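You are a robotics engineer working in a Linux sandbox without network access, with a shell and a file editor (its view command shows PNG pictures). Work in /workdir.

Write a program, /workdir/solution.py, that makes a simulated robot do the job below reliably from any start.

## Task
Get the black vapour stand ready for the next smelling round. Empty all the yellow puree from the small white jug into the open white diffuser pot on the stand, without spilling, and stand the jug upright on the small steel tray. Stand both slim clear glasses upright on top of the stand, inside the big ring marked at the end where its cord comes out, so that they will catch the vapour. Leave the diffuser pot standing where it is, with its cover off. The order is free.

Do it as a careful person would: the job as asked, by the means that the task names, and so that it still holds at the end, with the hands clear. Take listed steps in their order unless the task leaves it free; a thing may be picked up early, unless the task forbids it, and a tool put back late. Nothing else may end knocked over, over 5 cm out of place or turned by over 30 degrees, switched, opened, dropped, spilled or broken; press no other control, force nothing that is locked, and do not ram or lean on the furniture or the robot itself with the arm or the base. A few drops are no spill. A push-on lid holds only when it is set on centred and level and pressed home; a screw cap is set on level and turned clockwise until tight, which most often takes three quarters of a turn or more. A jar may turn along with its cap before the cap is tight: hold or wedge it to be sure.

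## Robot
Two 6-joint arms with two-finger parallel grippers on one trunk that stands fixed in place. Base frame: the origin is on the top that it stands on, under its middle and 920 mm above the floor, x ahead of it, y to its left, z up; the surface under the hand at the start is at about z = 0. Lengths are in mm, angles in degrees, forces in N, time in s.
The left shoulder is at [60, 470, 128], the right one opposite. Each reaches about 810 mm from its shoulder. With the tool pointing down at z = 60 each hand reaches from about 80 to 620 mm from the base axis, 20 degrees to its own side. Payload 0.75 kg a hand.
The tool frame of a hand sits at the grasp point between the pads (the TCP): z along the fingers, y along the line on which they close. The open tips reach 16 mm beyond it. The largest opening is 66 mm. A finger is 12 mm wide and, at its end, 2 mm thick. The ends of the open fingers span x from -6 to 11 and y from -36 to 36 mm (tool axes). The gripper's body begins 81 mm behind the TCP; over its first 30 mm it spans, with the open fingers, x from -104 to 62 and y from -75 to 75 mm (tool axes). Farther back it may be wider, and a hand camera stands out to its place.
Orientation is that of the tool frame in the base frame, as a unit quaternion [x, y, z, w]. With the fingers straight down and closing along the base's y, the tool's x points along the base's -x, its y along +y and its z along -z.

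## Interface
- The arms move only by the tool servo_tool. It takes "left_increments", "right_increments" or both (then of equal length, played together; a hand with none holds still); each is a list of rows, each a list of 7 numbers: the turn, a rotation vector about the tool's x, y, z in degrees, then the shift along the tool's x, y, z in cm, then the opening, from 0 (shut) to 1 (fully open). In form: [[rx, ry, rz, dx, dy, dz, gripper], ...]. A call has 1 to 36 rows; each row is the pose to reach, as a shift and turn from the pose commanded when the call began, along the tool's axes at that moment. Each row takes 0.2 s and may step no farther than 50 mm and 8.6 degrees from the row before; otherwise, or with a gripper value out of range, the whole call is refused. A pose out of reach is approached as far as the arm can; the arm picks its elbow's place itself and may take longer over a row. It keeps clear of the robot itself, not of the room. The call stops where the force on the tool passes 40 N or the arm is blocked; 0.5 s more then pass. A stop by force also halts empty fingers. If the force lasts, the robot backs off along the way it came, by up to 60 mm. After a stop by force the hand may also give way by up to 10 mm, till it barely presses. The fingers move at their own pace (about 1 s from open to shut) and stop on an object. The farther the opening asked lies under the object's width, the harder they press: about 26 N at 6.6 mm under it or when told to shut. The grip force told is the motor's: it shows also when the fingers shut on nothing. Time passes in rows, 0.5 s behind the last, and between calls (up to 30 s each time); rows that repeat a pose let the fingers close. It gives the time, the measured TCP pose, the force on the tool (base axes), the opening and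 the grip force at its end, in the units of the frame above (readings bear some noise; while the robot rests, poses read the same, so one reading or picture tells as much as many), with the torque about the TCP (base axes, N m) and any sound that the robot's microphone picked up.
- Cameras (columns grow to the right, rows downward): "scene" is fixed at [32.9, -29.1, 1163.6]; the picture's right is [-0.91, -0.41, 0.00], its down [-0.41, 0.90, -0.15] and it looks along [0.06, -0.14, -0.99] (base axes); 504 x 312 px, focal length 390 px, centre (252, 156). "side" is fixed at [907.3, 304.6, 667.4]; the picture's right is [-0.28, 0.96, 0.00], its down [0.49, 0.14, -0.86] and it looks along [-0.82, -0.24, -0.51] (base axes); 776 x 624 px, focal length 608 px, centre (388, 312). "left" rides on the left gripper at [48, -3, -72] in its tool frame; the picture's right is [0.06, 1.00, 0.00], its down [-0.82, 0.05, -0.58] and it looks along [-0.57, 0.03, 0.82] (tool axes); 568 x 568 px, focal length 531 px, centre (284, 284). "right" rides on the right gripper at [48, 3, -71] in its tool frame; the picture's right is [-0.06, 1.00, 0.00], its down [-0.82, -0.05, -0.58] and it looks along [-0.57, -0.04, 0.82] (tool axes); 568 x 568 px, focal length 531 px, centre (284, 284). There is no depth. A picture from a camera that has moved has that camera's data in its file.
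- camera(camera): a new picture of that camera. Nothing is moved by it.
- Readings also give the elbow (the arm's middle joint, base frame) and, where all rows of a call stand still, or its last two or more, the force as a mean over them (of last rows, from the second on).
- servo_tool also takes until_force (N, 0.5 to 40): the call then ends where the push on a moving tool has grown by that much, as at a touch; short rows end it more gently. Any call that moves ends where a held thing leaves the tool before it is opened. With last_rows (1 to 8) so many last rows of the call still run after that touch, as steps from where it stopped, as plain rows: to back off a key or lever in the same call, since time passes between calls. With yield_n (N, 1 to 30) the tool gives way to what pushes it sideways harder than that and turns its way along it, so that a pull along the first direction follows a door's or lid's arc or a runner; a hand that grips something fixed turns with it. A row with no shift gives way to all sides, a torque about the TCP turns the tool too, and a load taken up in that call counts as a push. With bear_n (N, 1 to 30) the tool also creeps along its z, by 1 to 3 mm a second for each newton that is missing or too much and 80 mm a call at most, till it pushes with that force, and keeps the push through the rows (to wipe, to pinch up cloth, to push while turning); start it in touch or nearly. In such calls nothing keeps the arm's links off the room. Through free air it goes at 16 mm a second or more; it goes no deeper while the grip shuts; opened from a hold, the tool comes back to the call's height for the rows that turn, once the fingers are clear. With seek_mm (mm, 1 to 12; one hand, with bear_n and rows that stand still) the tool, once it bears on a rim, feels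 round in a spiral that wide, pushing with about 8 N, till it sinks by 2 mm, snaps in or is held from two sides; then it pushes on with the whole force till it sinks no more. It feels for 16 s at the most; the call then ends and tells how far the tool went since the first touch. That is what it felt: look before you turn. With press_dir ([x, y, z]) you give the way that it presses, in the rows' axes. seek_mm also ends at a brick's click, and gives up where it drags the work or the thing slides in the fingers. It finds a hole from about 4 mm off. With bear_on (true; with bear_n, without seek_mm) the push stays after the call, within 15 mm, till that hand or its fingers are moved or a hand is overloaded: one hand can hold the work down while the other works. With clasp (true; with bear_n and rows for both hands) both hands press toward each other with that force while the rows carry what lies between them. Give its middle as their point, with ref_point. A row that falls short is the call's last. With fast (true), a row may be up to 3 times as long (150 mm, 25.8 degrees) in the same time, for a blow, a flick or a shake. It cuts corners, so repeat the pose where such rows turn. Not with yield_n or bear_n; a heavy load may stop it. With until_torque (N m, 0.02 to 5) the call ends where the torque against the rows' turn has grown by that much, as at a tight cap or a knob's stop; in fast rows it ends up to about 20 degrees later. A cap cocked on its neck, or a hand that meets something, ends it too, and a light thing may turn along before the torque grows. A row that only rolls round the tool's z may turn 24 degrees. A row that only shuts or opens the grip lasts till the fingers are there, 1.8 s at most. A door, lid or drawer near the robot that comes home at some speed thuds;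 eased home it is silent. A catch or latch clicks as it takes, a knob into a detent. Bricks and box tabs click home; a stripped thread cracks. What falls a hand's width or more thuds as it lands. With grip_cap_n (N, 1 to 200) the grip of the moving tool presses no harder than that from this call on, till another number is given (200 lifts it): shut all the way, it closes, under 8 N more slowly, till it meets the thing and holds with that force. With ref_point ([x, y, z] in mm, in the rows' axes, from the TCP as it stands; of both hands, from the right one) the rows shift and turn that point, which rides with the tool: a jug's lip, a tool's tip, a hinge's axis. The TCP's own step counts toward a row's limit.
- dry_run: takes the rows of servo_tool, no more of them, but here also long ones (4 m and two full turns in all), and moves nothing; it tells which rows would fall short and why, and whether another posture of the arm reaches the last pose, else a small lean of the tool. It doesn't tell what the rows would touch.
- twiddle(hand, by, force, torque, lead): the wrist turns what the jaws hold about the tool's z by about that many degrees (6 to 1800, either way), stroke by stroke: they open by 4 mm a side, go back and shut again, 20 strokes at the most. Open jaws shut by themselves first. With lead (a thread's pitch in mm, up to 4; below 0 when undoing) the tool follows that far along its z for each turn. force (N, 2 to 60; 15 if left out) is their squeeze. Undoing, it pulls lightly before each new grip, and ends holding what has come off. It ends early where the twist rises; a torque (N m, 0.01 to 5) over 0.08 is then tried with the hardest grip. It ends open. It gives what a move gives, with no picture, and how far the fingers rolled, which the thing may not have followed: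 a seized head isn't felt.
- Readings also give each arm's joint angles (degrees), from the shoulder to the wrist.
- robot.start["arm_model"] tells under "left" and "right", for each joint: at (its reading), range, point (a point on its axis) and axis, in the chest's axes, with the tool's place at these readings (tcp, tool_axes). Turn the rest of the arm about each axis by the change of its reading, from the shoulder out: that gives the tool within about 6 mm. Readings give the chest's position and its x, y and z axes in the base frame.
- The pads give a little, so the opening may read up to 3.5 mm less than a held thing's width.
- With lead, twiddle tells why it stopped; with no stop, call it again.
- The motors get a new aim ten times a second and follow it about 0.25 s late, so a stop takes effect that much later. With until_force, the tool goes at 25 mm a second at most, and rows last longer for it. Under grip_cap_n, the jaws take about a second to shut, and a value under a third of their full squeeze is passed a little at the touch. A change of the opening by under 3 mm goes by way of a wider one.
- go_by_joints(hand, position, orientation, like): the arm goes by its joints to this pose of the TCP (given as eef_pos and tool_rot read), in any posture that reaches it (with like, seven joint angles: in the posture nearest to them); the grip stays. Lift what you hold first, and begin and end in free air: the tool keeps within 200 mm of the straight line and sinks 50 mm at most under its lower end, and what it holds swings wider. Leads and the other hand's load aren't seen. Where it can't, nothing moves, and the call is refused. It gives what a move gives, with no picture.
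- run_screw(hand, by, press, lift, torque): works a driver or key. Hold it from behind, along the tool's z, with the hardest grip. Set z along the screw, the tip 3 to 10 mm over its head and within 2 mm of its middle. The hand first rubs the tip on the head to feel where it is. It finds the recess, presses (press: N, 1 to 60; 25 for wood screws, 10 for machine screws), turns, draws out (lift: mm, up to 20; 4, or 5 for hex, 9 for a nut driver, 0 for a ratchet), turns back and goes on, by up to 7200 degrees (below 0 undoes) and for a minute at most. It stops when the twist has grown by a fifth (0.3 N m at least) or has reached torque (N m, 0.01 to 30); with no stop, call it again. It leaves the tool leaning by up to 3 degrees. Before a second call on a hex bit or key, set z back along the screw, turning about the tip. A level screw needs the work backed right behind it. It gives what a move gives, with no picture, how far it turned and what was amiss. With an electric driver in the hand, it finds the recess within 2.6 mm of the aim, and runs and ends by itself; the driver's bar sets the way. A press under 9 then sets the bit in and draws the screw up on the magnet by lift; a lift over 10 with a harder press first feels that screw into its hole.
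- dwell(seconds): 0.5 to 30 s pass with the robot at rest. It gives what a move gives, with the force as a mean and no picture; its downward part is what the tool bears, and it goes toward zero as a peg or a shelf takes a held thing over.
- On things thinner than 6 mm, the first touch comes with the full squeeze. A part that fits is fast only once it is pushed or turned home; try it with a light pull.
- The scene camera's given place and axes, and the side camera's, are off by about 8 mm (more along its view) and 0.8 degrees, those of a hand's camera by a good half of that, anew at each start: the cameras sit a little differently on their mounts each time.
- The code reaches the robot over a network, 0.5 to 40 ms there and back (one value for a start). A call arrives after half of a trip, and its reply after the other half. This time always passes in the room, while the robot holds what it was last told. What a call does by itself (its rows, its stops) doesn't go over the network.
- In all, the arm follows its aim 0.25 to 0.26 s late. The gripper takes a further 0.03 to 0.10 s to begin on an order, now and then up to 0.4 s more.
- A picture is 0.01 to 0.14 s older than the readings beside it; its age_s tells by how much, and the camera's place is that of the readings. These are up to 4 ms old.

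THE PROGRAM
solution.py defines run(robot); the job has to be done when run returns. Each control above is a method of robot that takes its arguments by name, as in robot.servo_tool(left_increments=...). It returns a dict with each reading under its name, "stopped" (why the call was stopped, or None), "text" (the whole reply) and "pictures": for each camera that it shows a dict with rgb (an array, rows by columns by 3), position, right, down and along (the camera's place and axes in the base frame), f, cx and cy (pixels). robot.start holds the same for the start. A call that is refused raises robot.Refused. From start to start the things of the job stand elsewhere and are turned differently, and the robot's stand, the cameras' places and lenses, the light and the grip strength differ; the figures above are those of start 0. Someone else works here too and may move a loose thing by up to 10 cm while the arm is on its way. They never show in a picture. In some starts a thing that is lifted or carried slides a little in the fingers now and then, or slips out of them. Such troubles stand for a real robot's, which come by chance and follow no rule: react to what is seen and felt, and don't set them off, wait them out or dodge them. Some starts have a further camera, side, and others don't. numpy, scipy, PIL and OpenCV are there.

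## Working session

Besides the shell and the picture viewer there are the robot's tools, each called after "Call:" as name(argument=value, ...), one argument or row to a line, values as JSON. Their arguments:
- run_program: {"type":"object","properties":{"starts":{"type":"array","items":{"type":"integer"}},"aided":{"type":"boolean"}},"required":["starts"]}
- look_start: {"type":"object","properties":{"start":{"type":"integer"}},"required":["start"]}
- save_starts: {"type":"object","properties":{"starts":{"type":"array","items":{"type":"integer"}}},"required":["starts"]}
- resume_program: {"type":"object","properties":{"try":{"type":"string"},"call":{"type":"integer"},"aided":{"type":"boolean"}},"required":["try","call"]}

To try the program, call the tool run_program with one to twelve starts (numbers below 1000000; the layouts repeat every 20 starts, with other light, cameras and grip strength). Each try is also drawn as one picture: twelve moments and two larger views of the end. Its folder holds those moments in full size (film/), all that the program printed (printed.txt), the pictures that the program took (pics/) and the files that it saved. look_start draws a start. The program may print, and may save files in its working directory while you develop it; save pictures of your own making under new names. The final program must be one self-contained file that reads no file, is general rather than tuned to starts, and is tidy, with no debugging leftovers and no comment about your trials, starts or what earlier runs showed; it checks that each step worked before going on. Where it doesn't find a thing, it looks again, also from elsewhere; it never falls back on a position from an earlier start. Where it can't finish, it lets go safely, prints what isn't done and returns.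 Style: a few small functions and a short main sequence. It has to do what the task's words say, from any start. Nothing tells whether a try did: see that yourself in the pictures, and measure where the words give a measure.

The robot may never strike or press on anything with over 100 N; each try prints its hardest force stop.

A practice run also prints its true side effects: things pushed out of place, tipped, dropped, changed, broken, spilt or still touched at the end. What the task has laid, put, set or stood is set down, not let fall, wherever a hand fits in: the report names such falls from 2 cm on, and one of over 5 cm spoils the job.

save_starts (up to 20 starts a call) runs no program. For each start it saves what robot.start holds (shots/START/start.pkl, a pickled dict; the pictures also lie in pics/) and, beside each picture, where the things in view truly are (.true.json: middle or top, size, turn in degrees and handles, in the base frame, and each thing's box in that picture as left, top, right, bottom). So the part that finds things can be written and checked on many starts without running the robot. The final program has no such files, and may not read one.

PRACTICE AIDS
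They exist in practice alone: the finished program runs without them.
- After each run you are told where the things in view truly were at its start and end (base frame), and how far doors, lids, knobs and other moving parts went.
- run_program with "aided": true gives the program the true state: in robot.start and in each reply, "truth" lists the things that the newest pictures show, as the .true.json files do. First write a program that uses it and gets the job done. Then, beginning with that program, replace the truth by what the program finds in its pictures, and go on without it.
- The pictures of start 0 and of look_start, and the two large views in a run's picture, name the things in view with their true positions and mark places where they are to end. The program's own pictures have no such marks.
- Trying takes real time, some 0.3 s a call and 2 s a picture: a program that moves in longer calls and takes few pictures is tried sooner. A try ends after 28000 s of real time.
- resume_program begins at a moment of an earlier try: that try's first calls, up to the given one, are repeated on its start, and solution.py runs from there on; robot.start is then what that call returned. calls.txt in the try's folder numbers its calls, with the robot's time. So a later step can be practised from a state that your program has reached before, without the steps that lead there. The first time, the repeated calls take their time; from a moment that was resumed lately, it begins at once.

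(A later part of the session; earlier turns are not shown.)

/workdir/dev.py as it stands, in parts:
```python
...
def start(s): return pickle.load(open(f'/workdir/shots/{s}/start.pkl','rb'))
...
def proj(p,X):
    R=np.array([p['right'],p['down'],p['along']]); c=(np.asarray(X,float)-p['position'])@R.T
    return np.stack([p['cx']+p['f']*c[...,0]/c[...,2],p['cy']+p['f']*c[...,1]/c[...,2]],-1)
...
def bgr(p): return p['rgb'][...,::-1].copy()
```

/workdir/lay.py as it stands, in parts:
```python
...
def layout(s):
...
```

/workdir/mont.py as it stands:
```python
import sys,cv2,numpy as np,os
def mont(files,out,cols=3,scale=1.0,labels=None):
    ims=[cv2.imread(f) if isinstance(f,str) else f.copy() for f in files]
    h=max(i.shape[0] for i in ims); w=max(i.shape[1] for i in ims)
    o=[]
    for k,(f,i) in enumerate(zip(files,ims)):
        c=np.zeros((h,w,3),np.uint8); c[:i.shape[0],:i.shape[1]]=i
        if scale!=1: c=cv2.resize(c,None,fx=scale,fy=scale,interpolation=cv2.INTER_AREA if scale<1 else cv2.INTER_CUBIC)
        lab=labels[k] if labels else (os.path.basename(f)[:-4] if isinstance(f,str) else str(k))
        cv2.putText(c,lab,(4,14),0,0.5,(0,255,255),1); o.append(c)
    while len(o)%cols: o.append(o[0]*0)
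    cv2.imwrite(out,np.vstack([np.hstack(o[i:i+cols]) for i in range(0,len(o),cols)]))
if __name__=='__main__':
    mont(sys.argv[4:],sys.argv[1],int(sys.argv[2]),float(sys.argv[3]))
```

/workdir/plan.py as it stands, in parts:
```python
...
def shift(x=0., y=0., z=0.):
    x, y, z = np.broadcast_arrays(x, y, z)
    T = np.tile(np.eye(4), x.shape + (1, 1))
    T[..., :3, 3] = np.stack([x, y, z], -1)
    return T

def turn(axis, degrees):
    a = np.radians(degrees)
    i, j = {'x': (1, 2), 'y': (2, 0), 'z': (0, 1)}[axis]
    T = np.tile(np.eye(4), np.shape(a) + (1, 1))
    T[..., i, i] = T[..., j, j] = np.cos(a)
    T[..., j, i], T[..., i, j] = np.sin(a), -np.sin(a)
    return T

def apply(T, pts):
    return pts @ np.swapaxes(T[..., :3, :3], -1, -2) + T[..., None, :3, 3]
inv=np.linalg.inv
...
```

View /workdir/v/a.png

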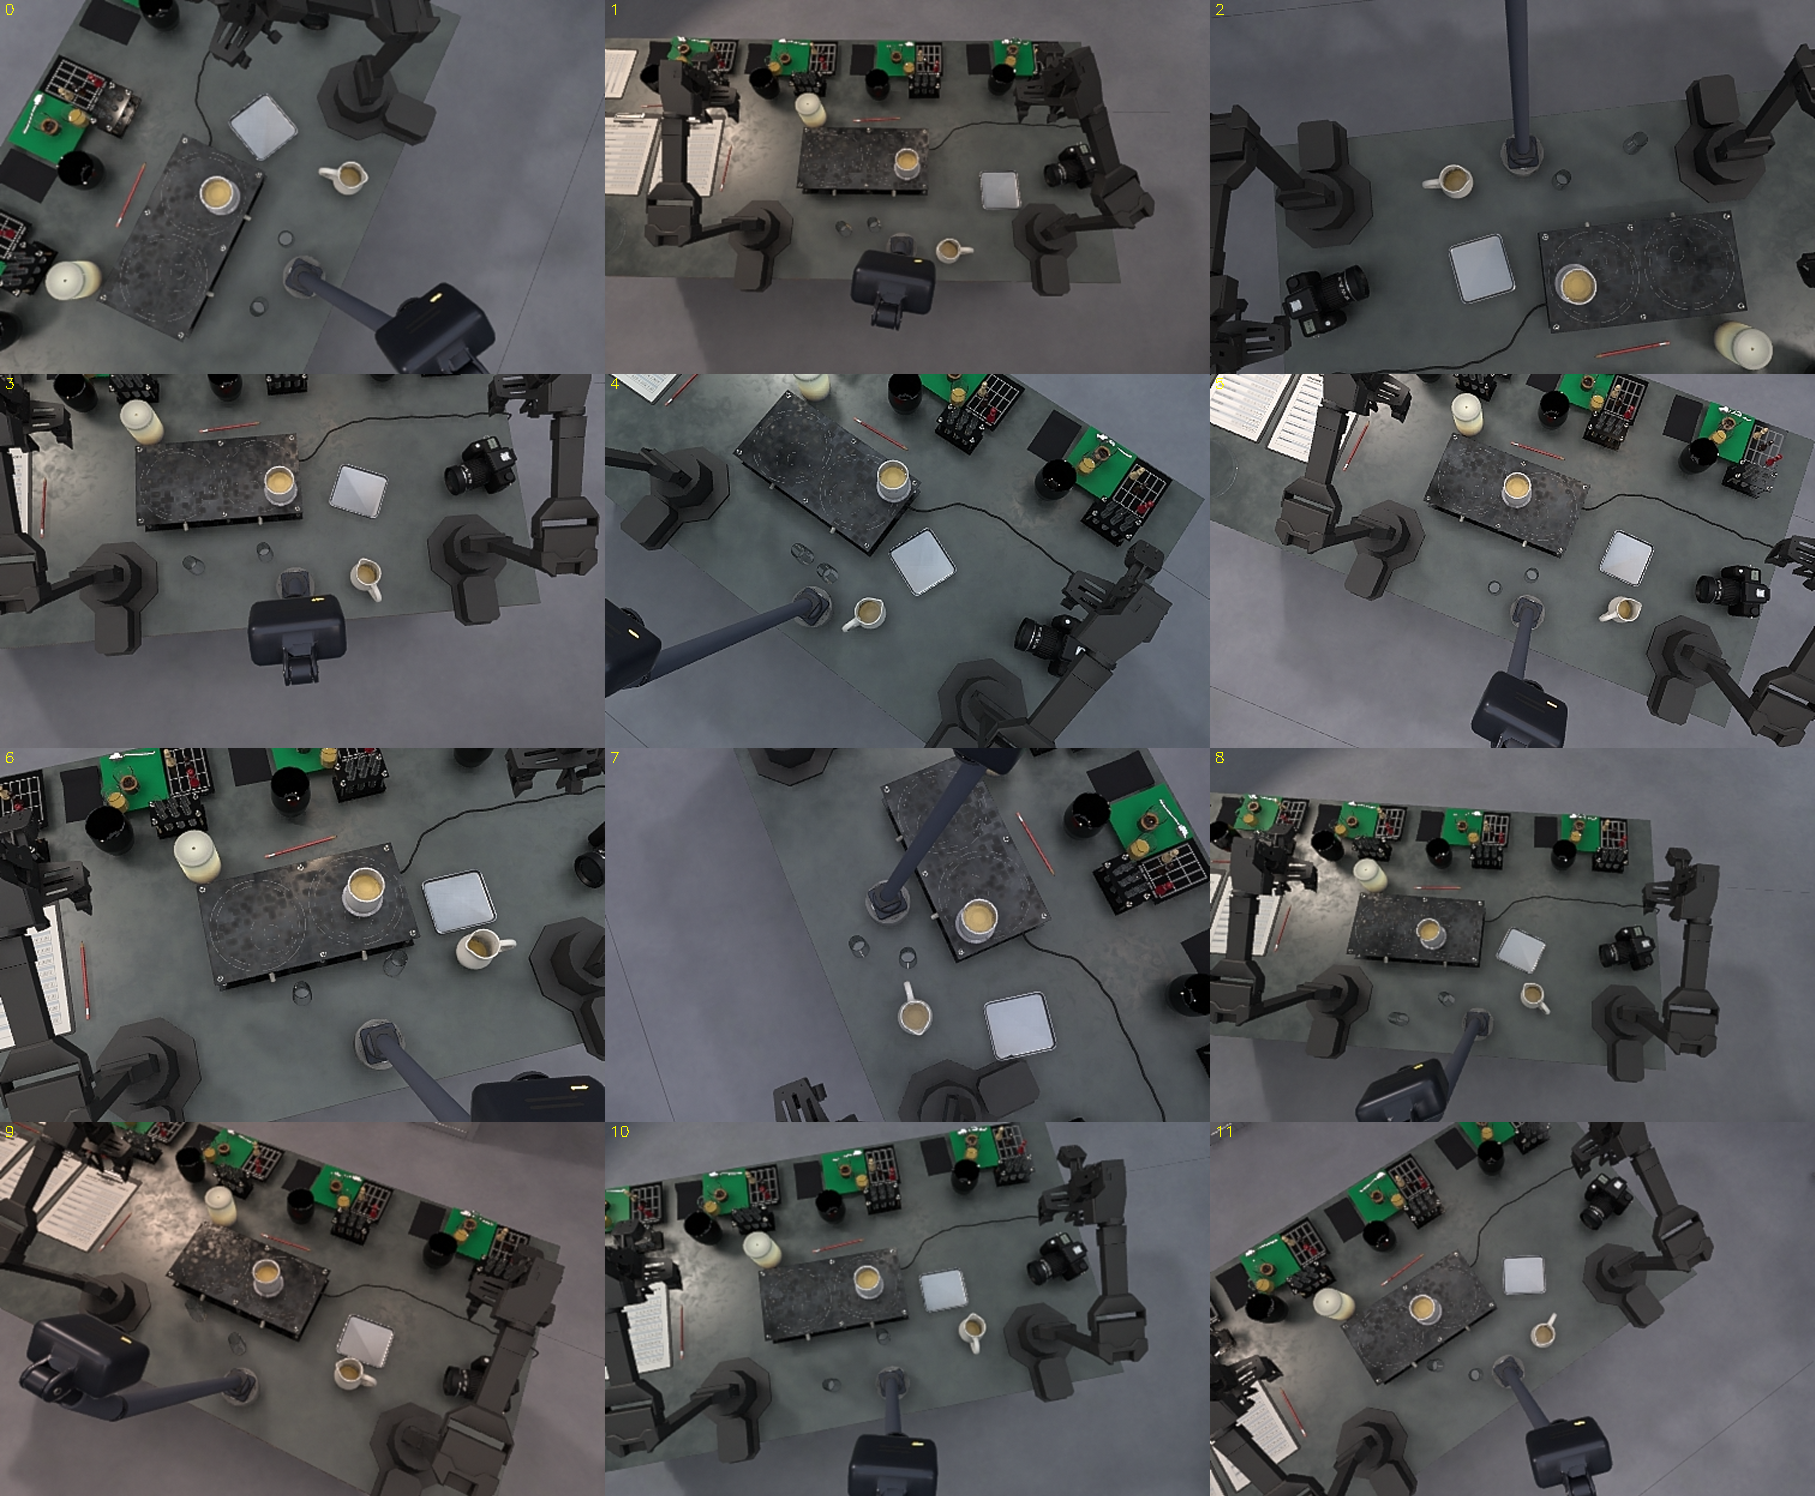

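View /workdir/v/b.png

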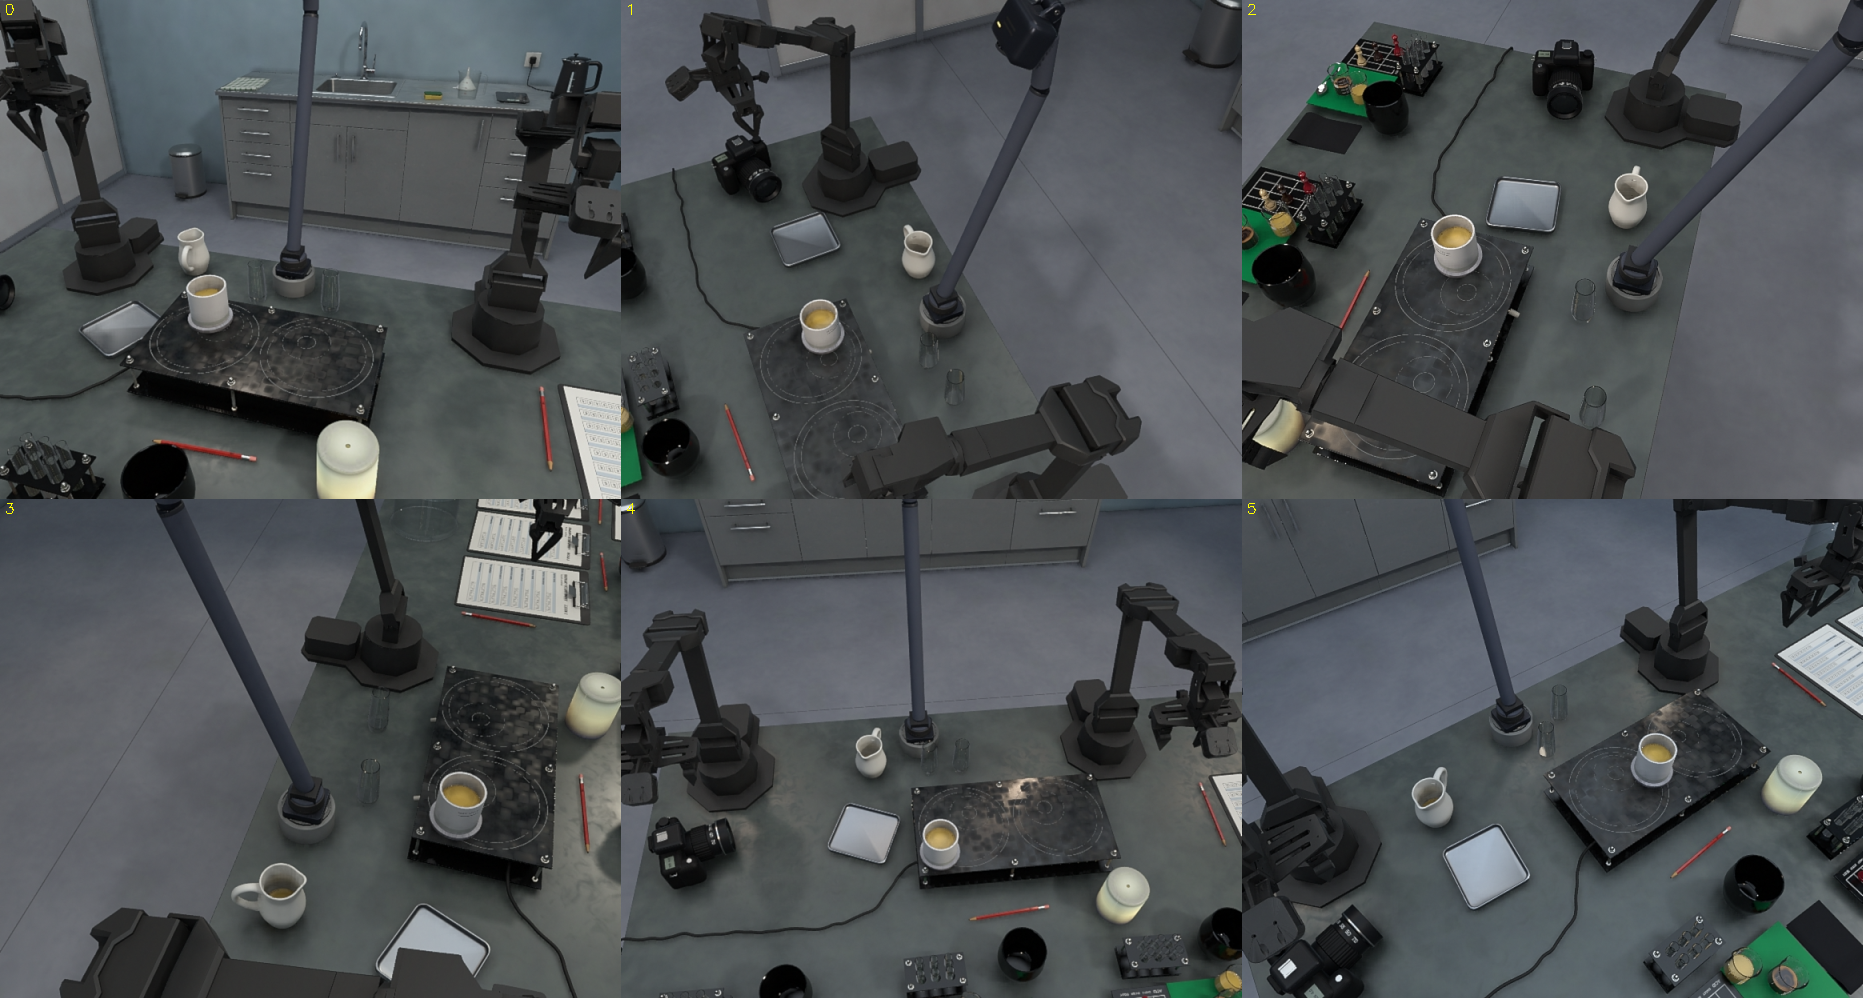

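```bash
cd /workdir && cat > t1.py <<'E'
from dev import *
L=pickle.load(open('runs/004_start0/log.pkl','rb'))
print(len(L)); 
ims=[bgr(list(e[3]['pictures'].values())[0]) for e in L]
L=pickle.load(open('runs/005_start10/log.pkl','rb'))
ims+=[bgr(list(e[5]['pictures'].values())[0]) for e in L[::5]]
L=pickle.load(open('runs/006_start0/log.pkl','rb'))
print([(e[0],e[1]) for e in L])
ims+=[bgr(list(e[3]['pictures'].values())[0]) for e in L if e[1] in('left','right')]
print(len(ims))
mont(ims[:24],'v/a.png',6,0.56)
E
python3 t1.py
```

```text
13
[('y', 'left'), ('x', 'left'), ('-x', 'left'), ('-x shut', 'left'), ('shut', 'right'), ('g0.15', 'right'), ('g0.3', 'right'), ('g0.5', 'right'), ('g0.75', 'right'), ('g1.0', 'right'), ('pot', 'left'), ('glass', 'left'), ('pole', 'left'), ('pole', 'left'), ('jug', 'right'), ('tray', 'right')]
35
```

View /workdir/v/a.png

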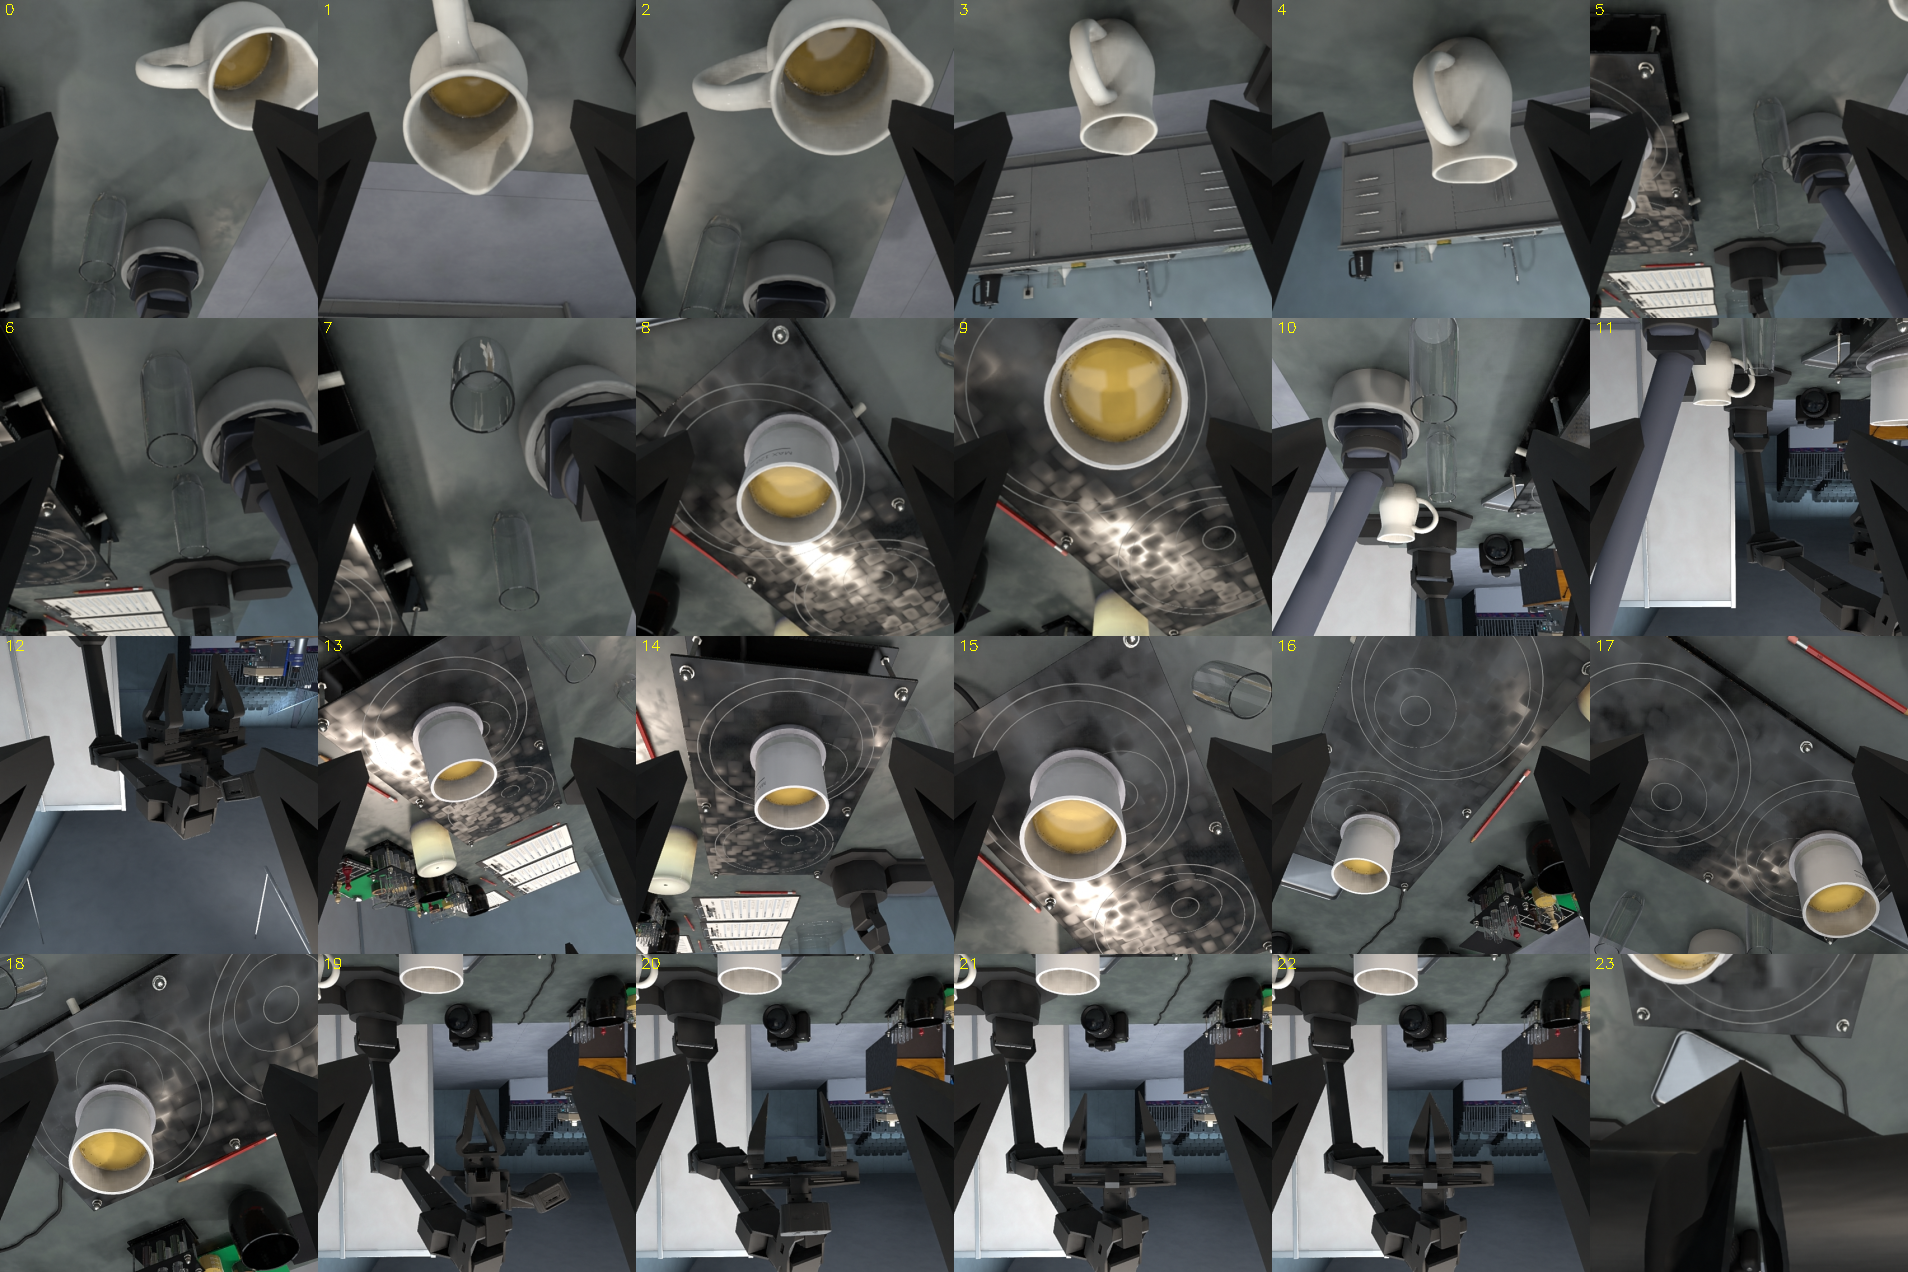

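```bash
cd /workdir && cat > t1.py <<'E'
from dev import *
L=pickle.load(open('runs/007_start1/log.pkl','rb'))
print([(e[0],e[1]) for e in L])
E=[e for e in L if e[1]=='right']
mont([bgr(e[3]['pictures']['right']) for e in E],'v/a.png',4,0.7,[e[0] for e in E])
E
python3 t1.py
```

```text
[('pre', 'right'), ('near', 'right'), ('at', 'right'), ('at', 'side'), ('shut', 'right'), ('lift', 'right'), ('lift', 'side'), ('over', 'right'), ('over', 'side'), ('over', 'scene'), ('tilt 75', 'right'), ('tilt 75', 'side'), ('tilt 75', 'scene'), ('tilt 90', 'right'), ('tilt 90', 'side'), ('tilt 90', 'scene'), ('tilt 105', 'right'), ('tilt 105', 'side'), ('tilt 105', 'scene'), ('tilt 120', 'right'), ('tilt 120', 'side'), ('tilt 120', 'scene'), ('tilt 135', 'right'), ('tilt 135', 'side'), ('tilt 135', 'scene'), ('dwell', 'side'), ('dwell', 'side'), ('dwell', 'side'), ('back', 'side'), ('back', 'scene')]
```

View /workdir/v/a.png

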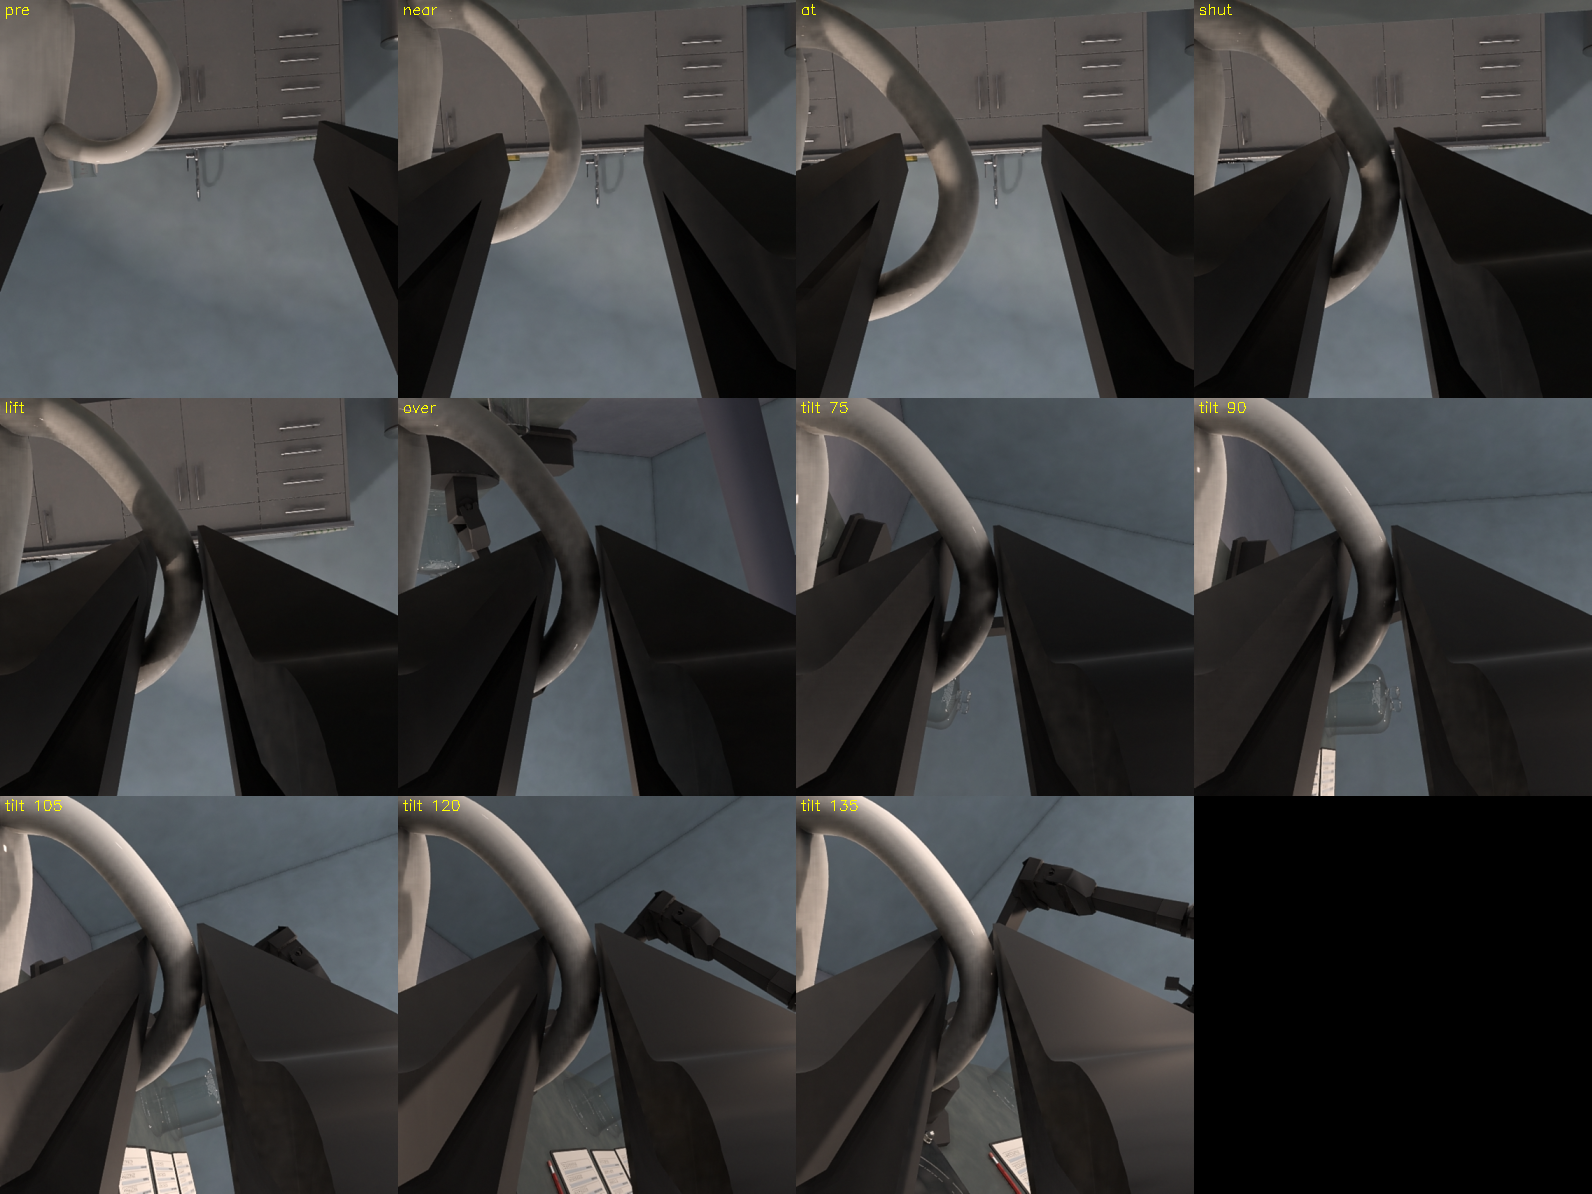

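```bash
cd /workdir && cat > vis.py <<'E'
from plan import *
import cv2

def ring(radius, z, x=0., y=0., n=36):
    a = np.linspace(0, 2 * np.pi, n + 1)
    radius = radius(np.degrees((a + np.pi) % (2 * np.pi) - np.pi)) if callable(radius) else radius
    return np.stack([x + radius * np.cos(a), y + radius * np.sin(a), z + 0 * a], -1)

def stroke(kind, width, weight, points, facing=False, parts=1):
    """A curve on a thing, as short pieces: their middles and a point a little way along each."""
    points = np.asarray(points, float)
    at = np.linspace(0, len(points) - 1, (len(points) - 1) * parts + 1)
    points = np.stack([np.interp(at, np.arange(len(points)), c) for c in points.T], -1)
    along = np.diff(points, axis=0)
    along /= np.linalg.norm(along, axis=1, keepdims=True)
    middle = (points[1:] + points[:-1]) / 2
    return kind, width, weight, facing, np.vstack([middle, middle + along]).astype(np.float32)

def box(a, b, z, inset=0):
    c = [(a, b), (-a, b), (-a, -b), (a, -b), (a, b)]
    return [np.array([(*p, z), (*q, z)]) + inset * np.array([[1], [-1]]) * np.sign(np.subtract((*q, z), (*p, z))) for p, q in zip(c, c[1:])]

K=1/np.cos(np.pi/36)
LOOKS = {
 'pot': [stroke('bright', 3.2, 1, ring(35*K, 153)), stroke('yellow', 0, .4, ring(10, 130, n=6))],
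 'jug': [stroke('bright', 3, 1, ring(lambda a: K*(30.2 + 7.5 * np.exp(-(a / 30) ** 2)), 99)),
         stroke('bright', 11, .6, [(-42, 0, 86), (-50, 0, 87), (-59, 0, 83), (-66, 0, 76), (-69, 0, 66)], parts=2)],
 'glass': [stroke('line', 1.3, 1, ring(16.3*K, 98))] + [stroke('line', 1.3, .3, [(0, s * 16.5, 95), (0, s * 19.5, 20)], True, 10) for s in (-1, 1)],
 'tray': [stroke('edge', 2, .25, e, parts=6) for e in box(62, 57, 4, 10)] + [stroke('line', 2, .25, e, parts=6) for e in box(69, 64, 14, 14)],
 'stand': [stroke('bright', 1, r / 200, ring(r/np.cos(np.pi/int(12+r/2)), 75, x, y, int(12 + r / 2))) for x, y, rs in
           ((107, 0, (100, 87.3)), (-105, -5, (100, 87.3)), (91.5, -31, (44.2, 16.4)), (-80.5, -29, (44.2, 16.4))) for r in rs]
          + [stroke('edge', 2, .2, e, parts=10) for e in box(216, 110, 75)]
          + [stroke('dark', 6, .5, [(235, 56, 20), (260, 75, 8), (280, 100, 3), (300, 125, 3), (320, 143, 3), (350, 155, 3)], parts=2)],
}
FAINT = {'pot': .15, 'jug': .15, 'glass': .06, 'tray': .15, 'stand': .08, 'fingers': .3}

def contrast(kind, before, here, after):
    if kind == 'edge':
        return np.abs(before - after)
    bright, dark = here - np.maximum(before, after), np.minimum(before, after) - here
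    return {'bright': bright, 'dark': dark, 'line': np.maximum(bright, dark)}[kind]

class View:
    def __init__(self, picture):
        self.pose = np.eye(4)
        self.pose[:3] = np.column_stack([picture[k] for k in ('right', 'down', 'along', 'position')])
        self.f, self.centre = picture['f'], np.float32([picture['cx'], picture['cy']]) - 0.5
        self.rgb=picture['rgb']
        rgb = picture['rgb'].astype(np.float32)
        self.light = np.log(rgb.mean(2) + 12)
        self.yellow = np.clip(4 * (rgb[..., :2].min(2) - rgb[..., 2]) / (rgb.mean(2) + 20), 0, 1)
        self.cache = {}

    def project(self, relative, points):
        p = apply(relative.astype(np.float32), points)
        return self.f * p[..., :2] / np.maximum(p[..., 2:], 1) + self.centre

    def trace(self, relative, facing, points):
        if facing:
            eye = -np.einsum('...ji,...j->...i', relative[..., :3, :3], relative[..., :3, 3])
            relative = relative @ turn('z', np.degrees(np.arctan2(eye[..., 1], eye[..., 0])))
        at, ahead = np.split(self.project(relative, points), 2, -2)
        return at, np.arctan2(ahead[..., 0] - at[..., 0], at[..., 1] - ahead[..., 1])

    def smooth(self, half):
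        if half not in self.cache:
            self.cache[half] = cv2.GaussianBlur(self.light, (0, 0), 0.35 * half)
        return self.cache[half]

    def half_width(self, width, depth):
        return 1.5 * 1.5 ** max(0, round(np.log((0.75 * width * self.f / depth + .7) / 1.5) / np.log(1.5)))

    def evidence(self, kind, half, faint, slack):
        key = kind, half, faint, slack
        if key not in self.cache:
            if kind == 'yellow':
                maps = np.stack([self.yellow] * 8)
            else:
                here = self.smooth(half)
                moved = lambda a: cv2.warpAffine(here, np.float32([[1, 0, half * np.cos(a)], [0, 1, half * np.sin(a)]]), here.shape[::-1], borderMode=cv2.BORDER_REPLICATE)
                maps = np.stack([contrast(kind, moved(a), here, moved(a + np.pi)) for a in np.arange(8) * np.pi / 8]).clip(0)
                maps /= maps + faint
                maps -= np.roll(maps, 4, 0)
                if slack:
                    disc = cv2.getStructuringElement(cv2.MORPH_ELLIPSE, (2 * slack + 1,) * 2)
                    maps = np.stack([cv2.dilate(m, disc) for m in maps])
            maps[:, [0, -1]] = maps[:, :, [0, -1]] = 0
            self.cache[key] = maps.astype(np.float16)
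        return self.cache[key]

    def score(self, name, poses, tolerance):
        relative = inv(self.pose) @ poses
        depth = max(60., np.median(apply(relative, LOOKS[name][0][4][:1])[..., 2]))
        total = 0
        for kind, width, weight, facing, points in LOOKS[name]:
            maps = self.evidence(kind, self.half_width(width, depth), FAINT[name], int(round(tolerance * self.f / depth)))
            at, normal = self.trace(relative, facing, points)
            u, v = (np.clip(at[..., i] + .5, 0, maps.shape[2 - i] - 1).astype(int) for i in (0, 1))
            total = total + weight * maps[np.rint(normal * 8 / np.pi).astype(int) & 7, v, u].mean(-1, dtype=np.float32)
        return total / sum(s[2] for s in LOOKS[name])

    def match(self, name, relative, reach):
        found = []
        depth = apply(relative, LOOKS[name][0][4][:1])[0, 2]
        steps = np.arange(-reach, reach + .1, .25)
        for kind, width, weight, facing, points in LOOKS[name]:
            if kind == 'yellow': continue
            at, angle = self.trace(relative, facing, points)
            half, normal = self.half_width(width, depth), np.stack([np.cos(angle), np.sin(angle)], -1)
            taps = [cv2.remap(self.smooth(half), np.float32(at[:, None] + normal[:, None] * (steps + d)[:, None]), None, cv2.INTER_LINEAR, borderValue=np.nan) for d in (-half, 0, half)]
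            profile = np.nan_to_num(contrast(kind, *taps)).clip(0)
            peak = (profile * (1 - .5 * (steps / reach) ** 2)).argmax(1)
            top = profile[np.arange(len(at)), peak]
            near = (profile - .6 * top[:, None]).clip(0) * (np.abs(steps - steps[peak, None]) <= half) + 1e-9
            offset = near @ steps / near.sum(1)
            found.append((facing, points, normal, (at * normal).sum(1) + offset, (top / (top + FAINT[name])) ** 2 * (np.abs(offset) < reach - .3)))
        return found

def fit(sights, relatives, spread, reaches=(4, 3, 2), first=None):
    x, probe = np.zeros(len(spread)), np.vstack([np.zeros(len(spread)), np.eye(len(spread))]) * .05
    for reach in reaches:
        now = first if first is not None else [T[0] for T in relatives(x[None] * spread)]
        matches, first = [view.match(name, T, reach) for (view, name), T in zip(sights, now)], None
        for step in range(4):
            errors, weights = [], []
            for (view, _), T, found in zip(sights, relatives((x + probe) * spread), matches):
                for facing, points, normal, target, weight in found:
                    errors.append((view.trace(T, facing, points)[0] * normal).sum(-1) - target)
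                    weights.append(weight)
            errors, weights = np.hstack(errors), np.hstack(weights)
            slope = (errors[1:] - errors[0]) / .05
            scale = max(reach / 4, np.median(np.abs(errors[0][weights > .1])) if (weights>.1).any() else 0)
            weights = weights / (1 + (errors[0] / scale) ** 2)
            x -= np.linalg.solve((slope * weights) @ slope.T + np.eye(len(x)), (slope * weights) @ errors[0] + x)
    return x * spread

def nudge(x):
    T = shift(*np.moveaxis(x[..., :3], -1, 0))
    T[..., :3, :3] = Rot.from_rotvec(np.radians(x[..., 3:6]).reshape(-1, 3)).as_matrix().reshape(x.shape[:-1] + (3, 3))
    return T

def grid(*axes):
    return np.stack(np.meshgrid(*axes, indexing='ij'), -1).reshape(-1, len(axes)).astype(float)

YAWS = {'pot': [0], 'glass': [0], 'jug': np.arange(0, 360, 15), 'tray': np.arange(0, 180, 10), 'stand': np.arange(0, 360, 4)}
def scores(views, name, poses, tolerance):
    return np.concatenate([np.mean([v.score(name, poses[i:i + 4000], tolerance) for v in views], 0) for i in range(0, len(poses), 4000)])

def peaks(poses, score, count, apart):
    score, out = score.copy(), []
    while len(out) < count and score.max() > -1:
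        k = score.argmax(); out.append(k)
        score[np.linalg.norm(poses[:, :3, 3] - poses[k, :3, 3], axis=1) < apart] = -1
    return out

def search(views, name, spots, step, count=5, loose=0.):
    yaws = YAWS[name]
    poses = (shift(*spots.T)[:, None] @ turn('z', np.array(yaws, float))).reshape(-1, 4, 4)
    found = []
    for k in peaks(poses, scores(views, name, poses, .6 * step), count, 15):
        around = grid(*[np.linspace(-step, step, 7)] * 2, np.linspace(-loose, loose, 5) if loose else [0], [0], [0], np.linspace(-1, 1, 7) * yaws[1] if len(yaws) > 1 else [0])
        around = poses[k] @ nudge(around)
        pose = around[scores(views, name, around, step / 5).argmax()]
        pose = pose @ nudge(fit([(v, name) for v in views], lambda x: [inv(v.pose) @ pose @ nudge(x) for v in views], np.array([5, 5, loose, 0, 0, 5 * (len(yaws) > 1)]), (3, 2)))
        found.append((float(scores(views, name, pose[None], 0)[0]), pose))
    return sorted(found, key=lambda f: -f[0])
E
cat > t2.py <<'E'
import sys,time
from vis import *
from dev import start
from lay import layout
np.set_printoptions(precision=2,suppress=True,linewidth=200)
name=sys.argv[1]; cam=sys.argv[2]
for s in range(40):
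    o=layout(s); v=View(start(s)['pictures'][cam]); t0=time.time(); step={'pot':5,'glass':4,'jug':8,'tray':10,'stand':8}[name]
    g=grid(np.arange(-500,500,step),np.arange(-700,700,step),[0]); l=apply(inv(o['stand']),g)
    if name=='stand': g=g[np.linalg.norm(g[:,:2]-o['pot'][:2,3],axis=1)<215]
    elif name!='pot': g=g[(l[:,1]<135)&(l[:,0]>-330)&(l[:,0]<600)&(l[:,1]>-400)&((np.abs(l[:,0])>226)|(np.abs(l[:,1])>120))&(np.linalg.norm(g,axis=1)>60)]
    f=search([v],name,g,step,12 if name=='glass' else 5)
    T=[o[k]@shift(z=-75. if k=='pot' else 0.) for k in o if k.startswith(name)]
    out=[]
    for sc,p in f:
        d=[np.linalg.norm(p[:3,3]-t[:3,3]) for t in T]; k=np.argmin(d); E=inv(T[k])@p
        out.append('%.2f'%sc+('*(%d,%d)'%(d[k],np.degrees(np.arctan2(E[1,0],E[0,0]))) if d[k]<45 else ''))
    print(s,'f%d'%v.f,' '.join(out),'%.1fs'%(time.time()-t0))
E
export OMP_NUM_THREADS=1; python3 t2.py pot scene > /tmp/o1 & python3 t2.py jug scene > /tmp/o2; wait; paste /tmp/o1 /tmp/o2 | column -t -s$'\t'
```

```text
bash: column: command not found
```

```bash
cd /workdir && paste /tmp/o1 /tmp/o2
```

```text
0 f389 0.52*(10,0) 0.40*(9,0) 0.37*(14,0) 0.35 0.33 0.8s	0 f389 0.45*(16,-2) 0.29 0.28 0.28 0.24 1.7s
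1 f284 0.48*(15,0) 0.47*(14,0) 0.46*(15,0) 0.43 0.39 0.7s	1 f284 0.43*(15,0) 0.27 0.26 0.26 0.23 1.7s
2 f406 0.56*(17,0) 0.52*(16,0) 0.42*(6,0) 0.37 0.35 0.7s	2 f406 0.44*(17,1) 0.32 0.32 0.28 0.27 1.8s
3 f357 0.53*(11,0) 0.38 0.36 0.35 0.33*(25,0) 0.7s	3 f357 0.47*(7,0) 0.44*(7,1) 0.43*(8,0) 0.31 0.24 1.9s
4 f373 0.56*(4,0) 0.53*(4,0) 0.38 0.33*(1,0) 0.32 0.7s	4 f373 0.47*(5,-2) 0.45*(5,-2) 0.44*(5,-1) 0.25 0.25 1.4s
5 f319 0.55*(11,0) 0.36*(6,0) 0.35 0.33*(19,0) 0.33*(16,0) 0.7s	5 f319 0.41*(15,-2) 0.40*(14,-1) 0.36*(17,0) 0.27*(43,47) 0.26*(43,55) 1.6s
6 f428 0.54*(9,0) 0.51*(9,0) 0.39 0.34 0.30*(19,0) 0.9s	6 f428 0.33*(14,0) 0.30 0.29 0.25 0.21 1.8s
7 f428 0.58*(12,0) 0.56*(11,0) 0.40*(9,0) 0.36*(14,0) 0.33*(17,0) 0.8s	7 f428 0.45*(16,0) 0.42*(15,0) 0.39*(15,0) 0.29*(23,7) 0.21 1.5s
8 f283 0.49*(15,0) 0.40 0.37 0.34 0.32*(19,0) 0.8s	8 f283 0.43*(11,1) 0.30 0.27 0.26 0.26 1.6s
9 f328 0.50*(19,0) 0.48*(17,0) 0.39 0.37 0.33*(23,0) 0.8s	9 f328 0.33*(19,0) 0.26 0.25 0.20 0.15 1.4s
10 f307 0.47*(1,0) 0.45*(2,0) 0.36 0.36 0.32*(21,0) 0.7s	10 f307 0.42*(4,-2) 0.42*(4,0) 0.31 0.31 0.29 1.3s
11 f301 0.52*(13,0) 0.47*(14,0) 0.37 0.36 0.32*(22,0) 0.8s	11 f301 0.49*(11,0) 0.43*(12,0) 0.29 0.27 0.10 1.4s
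12 f428 0.49*(13,0) 0.48*(13,0) 0.40 0.37 0.33*(18,0) 0.7s	12 f428 0.43*(9,1) 0.41*(9,0) 0.21 0.17 0.17 1.6s
13 f428 0.44*(12,0) 0.43*(8,0) 0.34 0.33*(13,0) 0.31*(16,0) 0.6s	13 f428 0.34*(8,-1) 0.23 0.22 0.10 0.03 1.5s
14 f204 0.43*(9,0) 0.36*(13,0) 0.33*(8,0) 0.33*(9,0) 0.29 0.6s	14 f204 0.51*(9,1) 0.36*(10,4) 0.35*(13,-6) 0.28 0.23 1.3s
15 f386 0.63*(2,0) 0.48*(3,0) 0.36*(7,0) 0.36 0.32*(8,0) 0.7s	15 f386 0.43*(9,-1) 0.37*(10,0) 0.25 0.22 0.21 1.7s
16 f428 0.52*(3,0) 0.36*(21,0) 0.36 0.34*(6,0) 0.30*(14,0) 0.6s	16 f428 0.39*(8,0) 0.28 0.25 0.14 0.09 1.3s
17 f367 0.51*(9,0) 0.48*(9,0) 0.43 0.43*(10,0) 0.32*(12,0) 0.6s	17 f367 0.46*(8,0) 0.45*(8,0) 0.43*(7,0) 0.38*(7,1) 0.30 1.3s
18 f386 0.47*(7,0) 0.39 0.36*(18,0) 0.34*(10,0) 0.33*(15,0) 0.5s	18 f386 0.40*(10,-1) 0.39*(11,-1) 0.38*(10,-1) 0.30*(7,-6) 0.28 1.3s
19 f428 0.58*(12,0) 0.41 0.39*(32,0) 0.34*(11,0) 0.33 0.6s	19 f428 0.51*(14,-1) 0.50*(14,-1) 0.24 0.24 0.21 1.5s
20 f358 0.53*(18,0) 0.47*(18,0) 0.44*(33,0) 0.35 0.32*(30,0) 0.6s	20 f358 0.42*(14,-1) 0.31 0.21 0.18 0.07 1.3s
21 f341 0.50*(11,0) 0.46*(11,0) 0.45*(23,0) 0.34*(14,0) 0.32 0.7s	21 f341 0.41*(12,0) 0.38*(12,0) 0.28 0.27 0.17 1.1s
22 f301 0.50*(7,0) 0.38 0.38*(7,0) 0.33 0.29*(29,0) 0.5s	22 f301 0.45*(11,0) 0.40*(10,0) 0.38*(10,2) 0.30 0.23 1.0s
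23 f244 0.43*(8,0) 0.39*(10,0) 0.36 0.33*(19,0) 0.32 0.6s	23 f244 0.38*(6,1) 0.30 0.27 0.27 0.26 1.0s
24 f323 0.51*(9,0) 0.49*(10,0) 0.39 0.38*(4,0) 0.35 0.7s	24 f323 0.48*(15,0) 0.46*(17,0) 0.29 0.26 0.25 1.1s
25 f397 0.46*(7,0) 0.40 0.37 0.35*(10,0) 0.31*(15,0) 0.7s	25 f397 0.34*(11,0) 0.29*(11,0) 0.29 0.28 0.24 1.1s
26 f428 0.61*(14,0) 0.39 0.36*(17,0) 0.34*(14,0) 0.33 0.7s	26 f428 0.51*(18,0) 0.49*(18,0) 0.27 0.26 0.22 1.1s
27 f373 0.56*(12,0) 0.35*(14,0) 0.34 0.32*(8,0) 0.28 0.6s	27 f373 0.44*(16,0) 0.21 0.20 0.18 0.13 1.2s
28 f428 0.41*(15,0) 0.38 0.35*(31,0) 0.32 0.32*(19,0) 0.6s	28 f428 0.26 0.25 0.24*(15,0) 0.20*(43,124) 0.13 1.1s
29 f321 0.51*(18,0) 0.40 0.40 0.36*(23,0) 0.35*(19,0) 0.7s	29 f321 0.48*(10,0) 0.34 0.31 0.26 0.15 1.1s
30 f425 0.46*(16,0) 0.36 0.34 0.33*(19,0) 0.32*(10,0) 0.6s	30 f425 0.40*(16,0) 0.26 0.25 0.24 0.14 1.2s
31 f379 0.61*(9,0) 0.39 0.38*(14,0) 0.34 0.32*(18,0) 0.8s	31 f379 0.46*(11,0) 0.46*(10,0) 0.29 0.25 0.22 1.1s
32 f398 0.53*(10,0) 0.43*(12,0) 0.38 0.37*(15,0) 0.34*(3,0) 0.7s	32 f398 0.40*(17,-1) 0.39*(19,-1) 0.38*(16,0) 0.22 0.10 1.1s
33 f407 0.57*(10,0) 0.37 0.35*(16,0) 0.35*(21,0) 0.33 0.6s	33 f407 0.50*(9,0) 0.47*(8,0) 0.44*(7,0) 0.26 0.25 1.1s
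34 f199 0.39*(13,0) 0.36 0.31*(8,0) 0.31 0.29*(12,0) 0.8s	34 f199 0.40*(15,0) 0.36*(15,0) 0.35*(12,4) 0.32*(12,3) 0.22 1.0s
35 f309 0.50*(14,0) 0.47*(16,0) 0.43*(17,0) 0.39 0.39 0.8s	35 f309 0.50*(20,1) 0.48*(19,0) 0.47*(21,0) 0.32*(11,-7) 0.28*(21,-11) 1.1s
36 f403 0.50*(17,0) 0.41*(17,0) 0.41 0.40*(15,0) 0.36 0.6s	36 f403 0.50*(13,-2) 0.42*(13,-1) 0.28 0.27 0.24 1.1s
37 f428 0.61*(11,0) 0.39 0.33*(15,0) 0.33*(21,0) 0.31*(3,0) 0.6s	37 f428 0.45*(10,2) 0.40*(10,0) 0.25 0.23 0.22 1.1s
38 f428 0.58*(13,0) 0.56*(12,0) 0.42*(25,0) 0.36 0.35 0.7s	38 f428 0.54*(15,1) 0.52*(15,1) 0.51*(15,0) 0.26 0.22 1.4s
39 f428 0.62*(33,0) 0.33 0.32*(38,0) 0.31*(25,0) 0.27 0.6s	39 f428 0.50*(39,0) 0.32*(34,6) 0.26 0.23 0.13 1.2s
```

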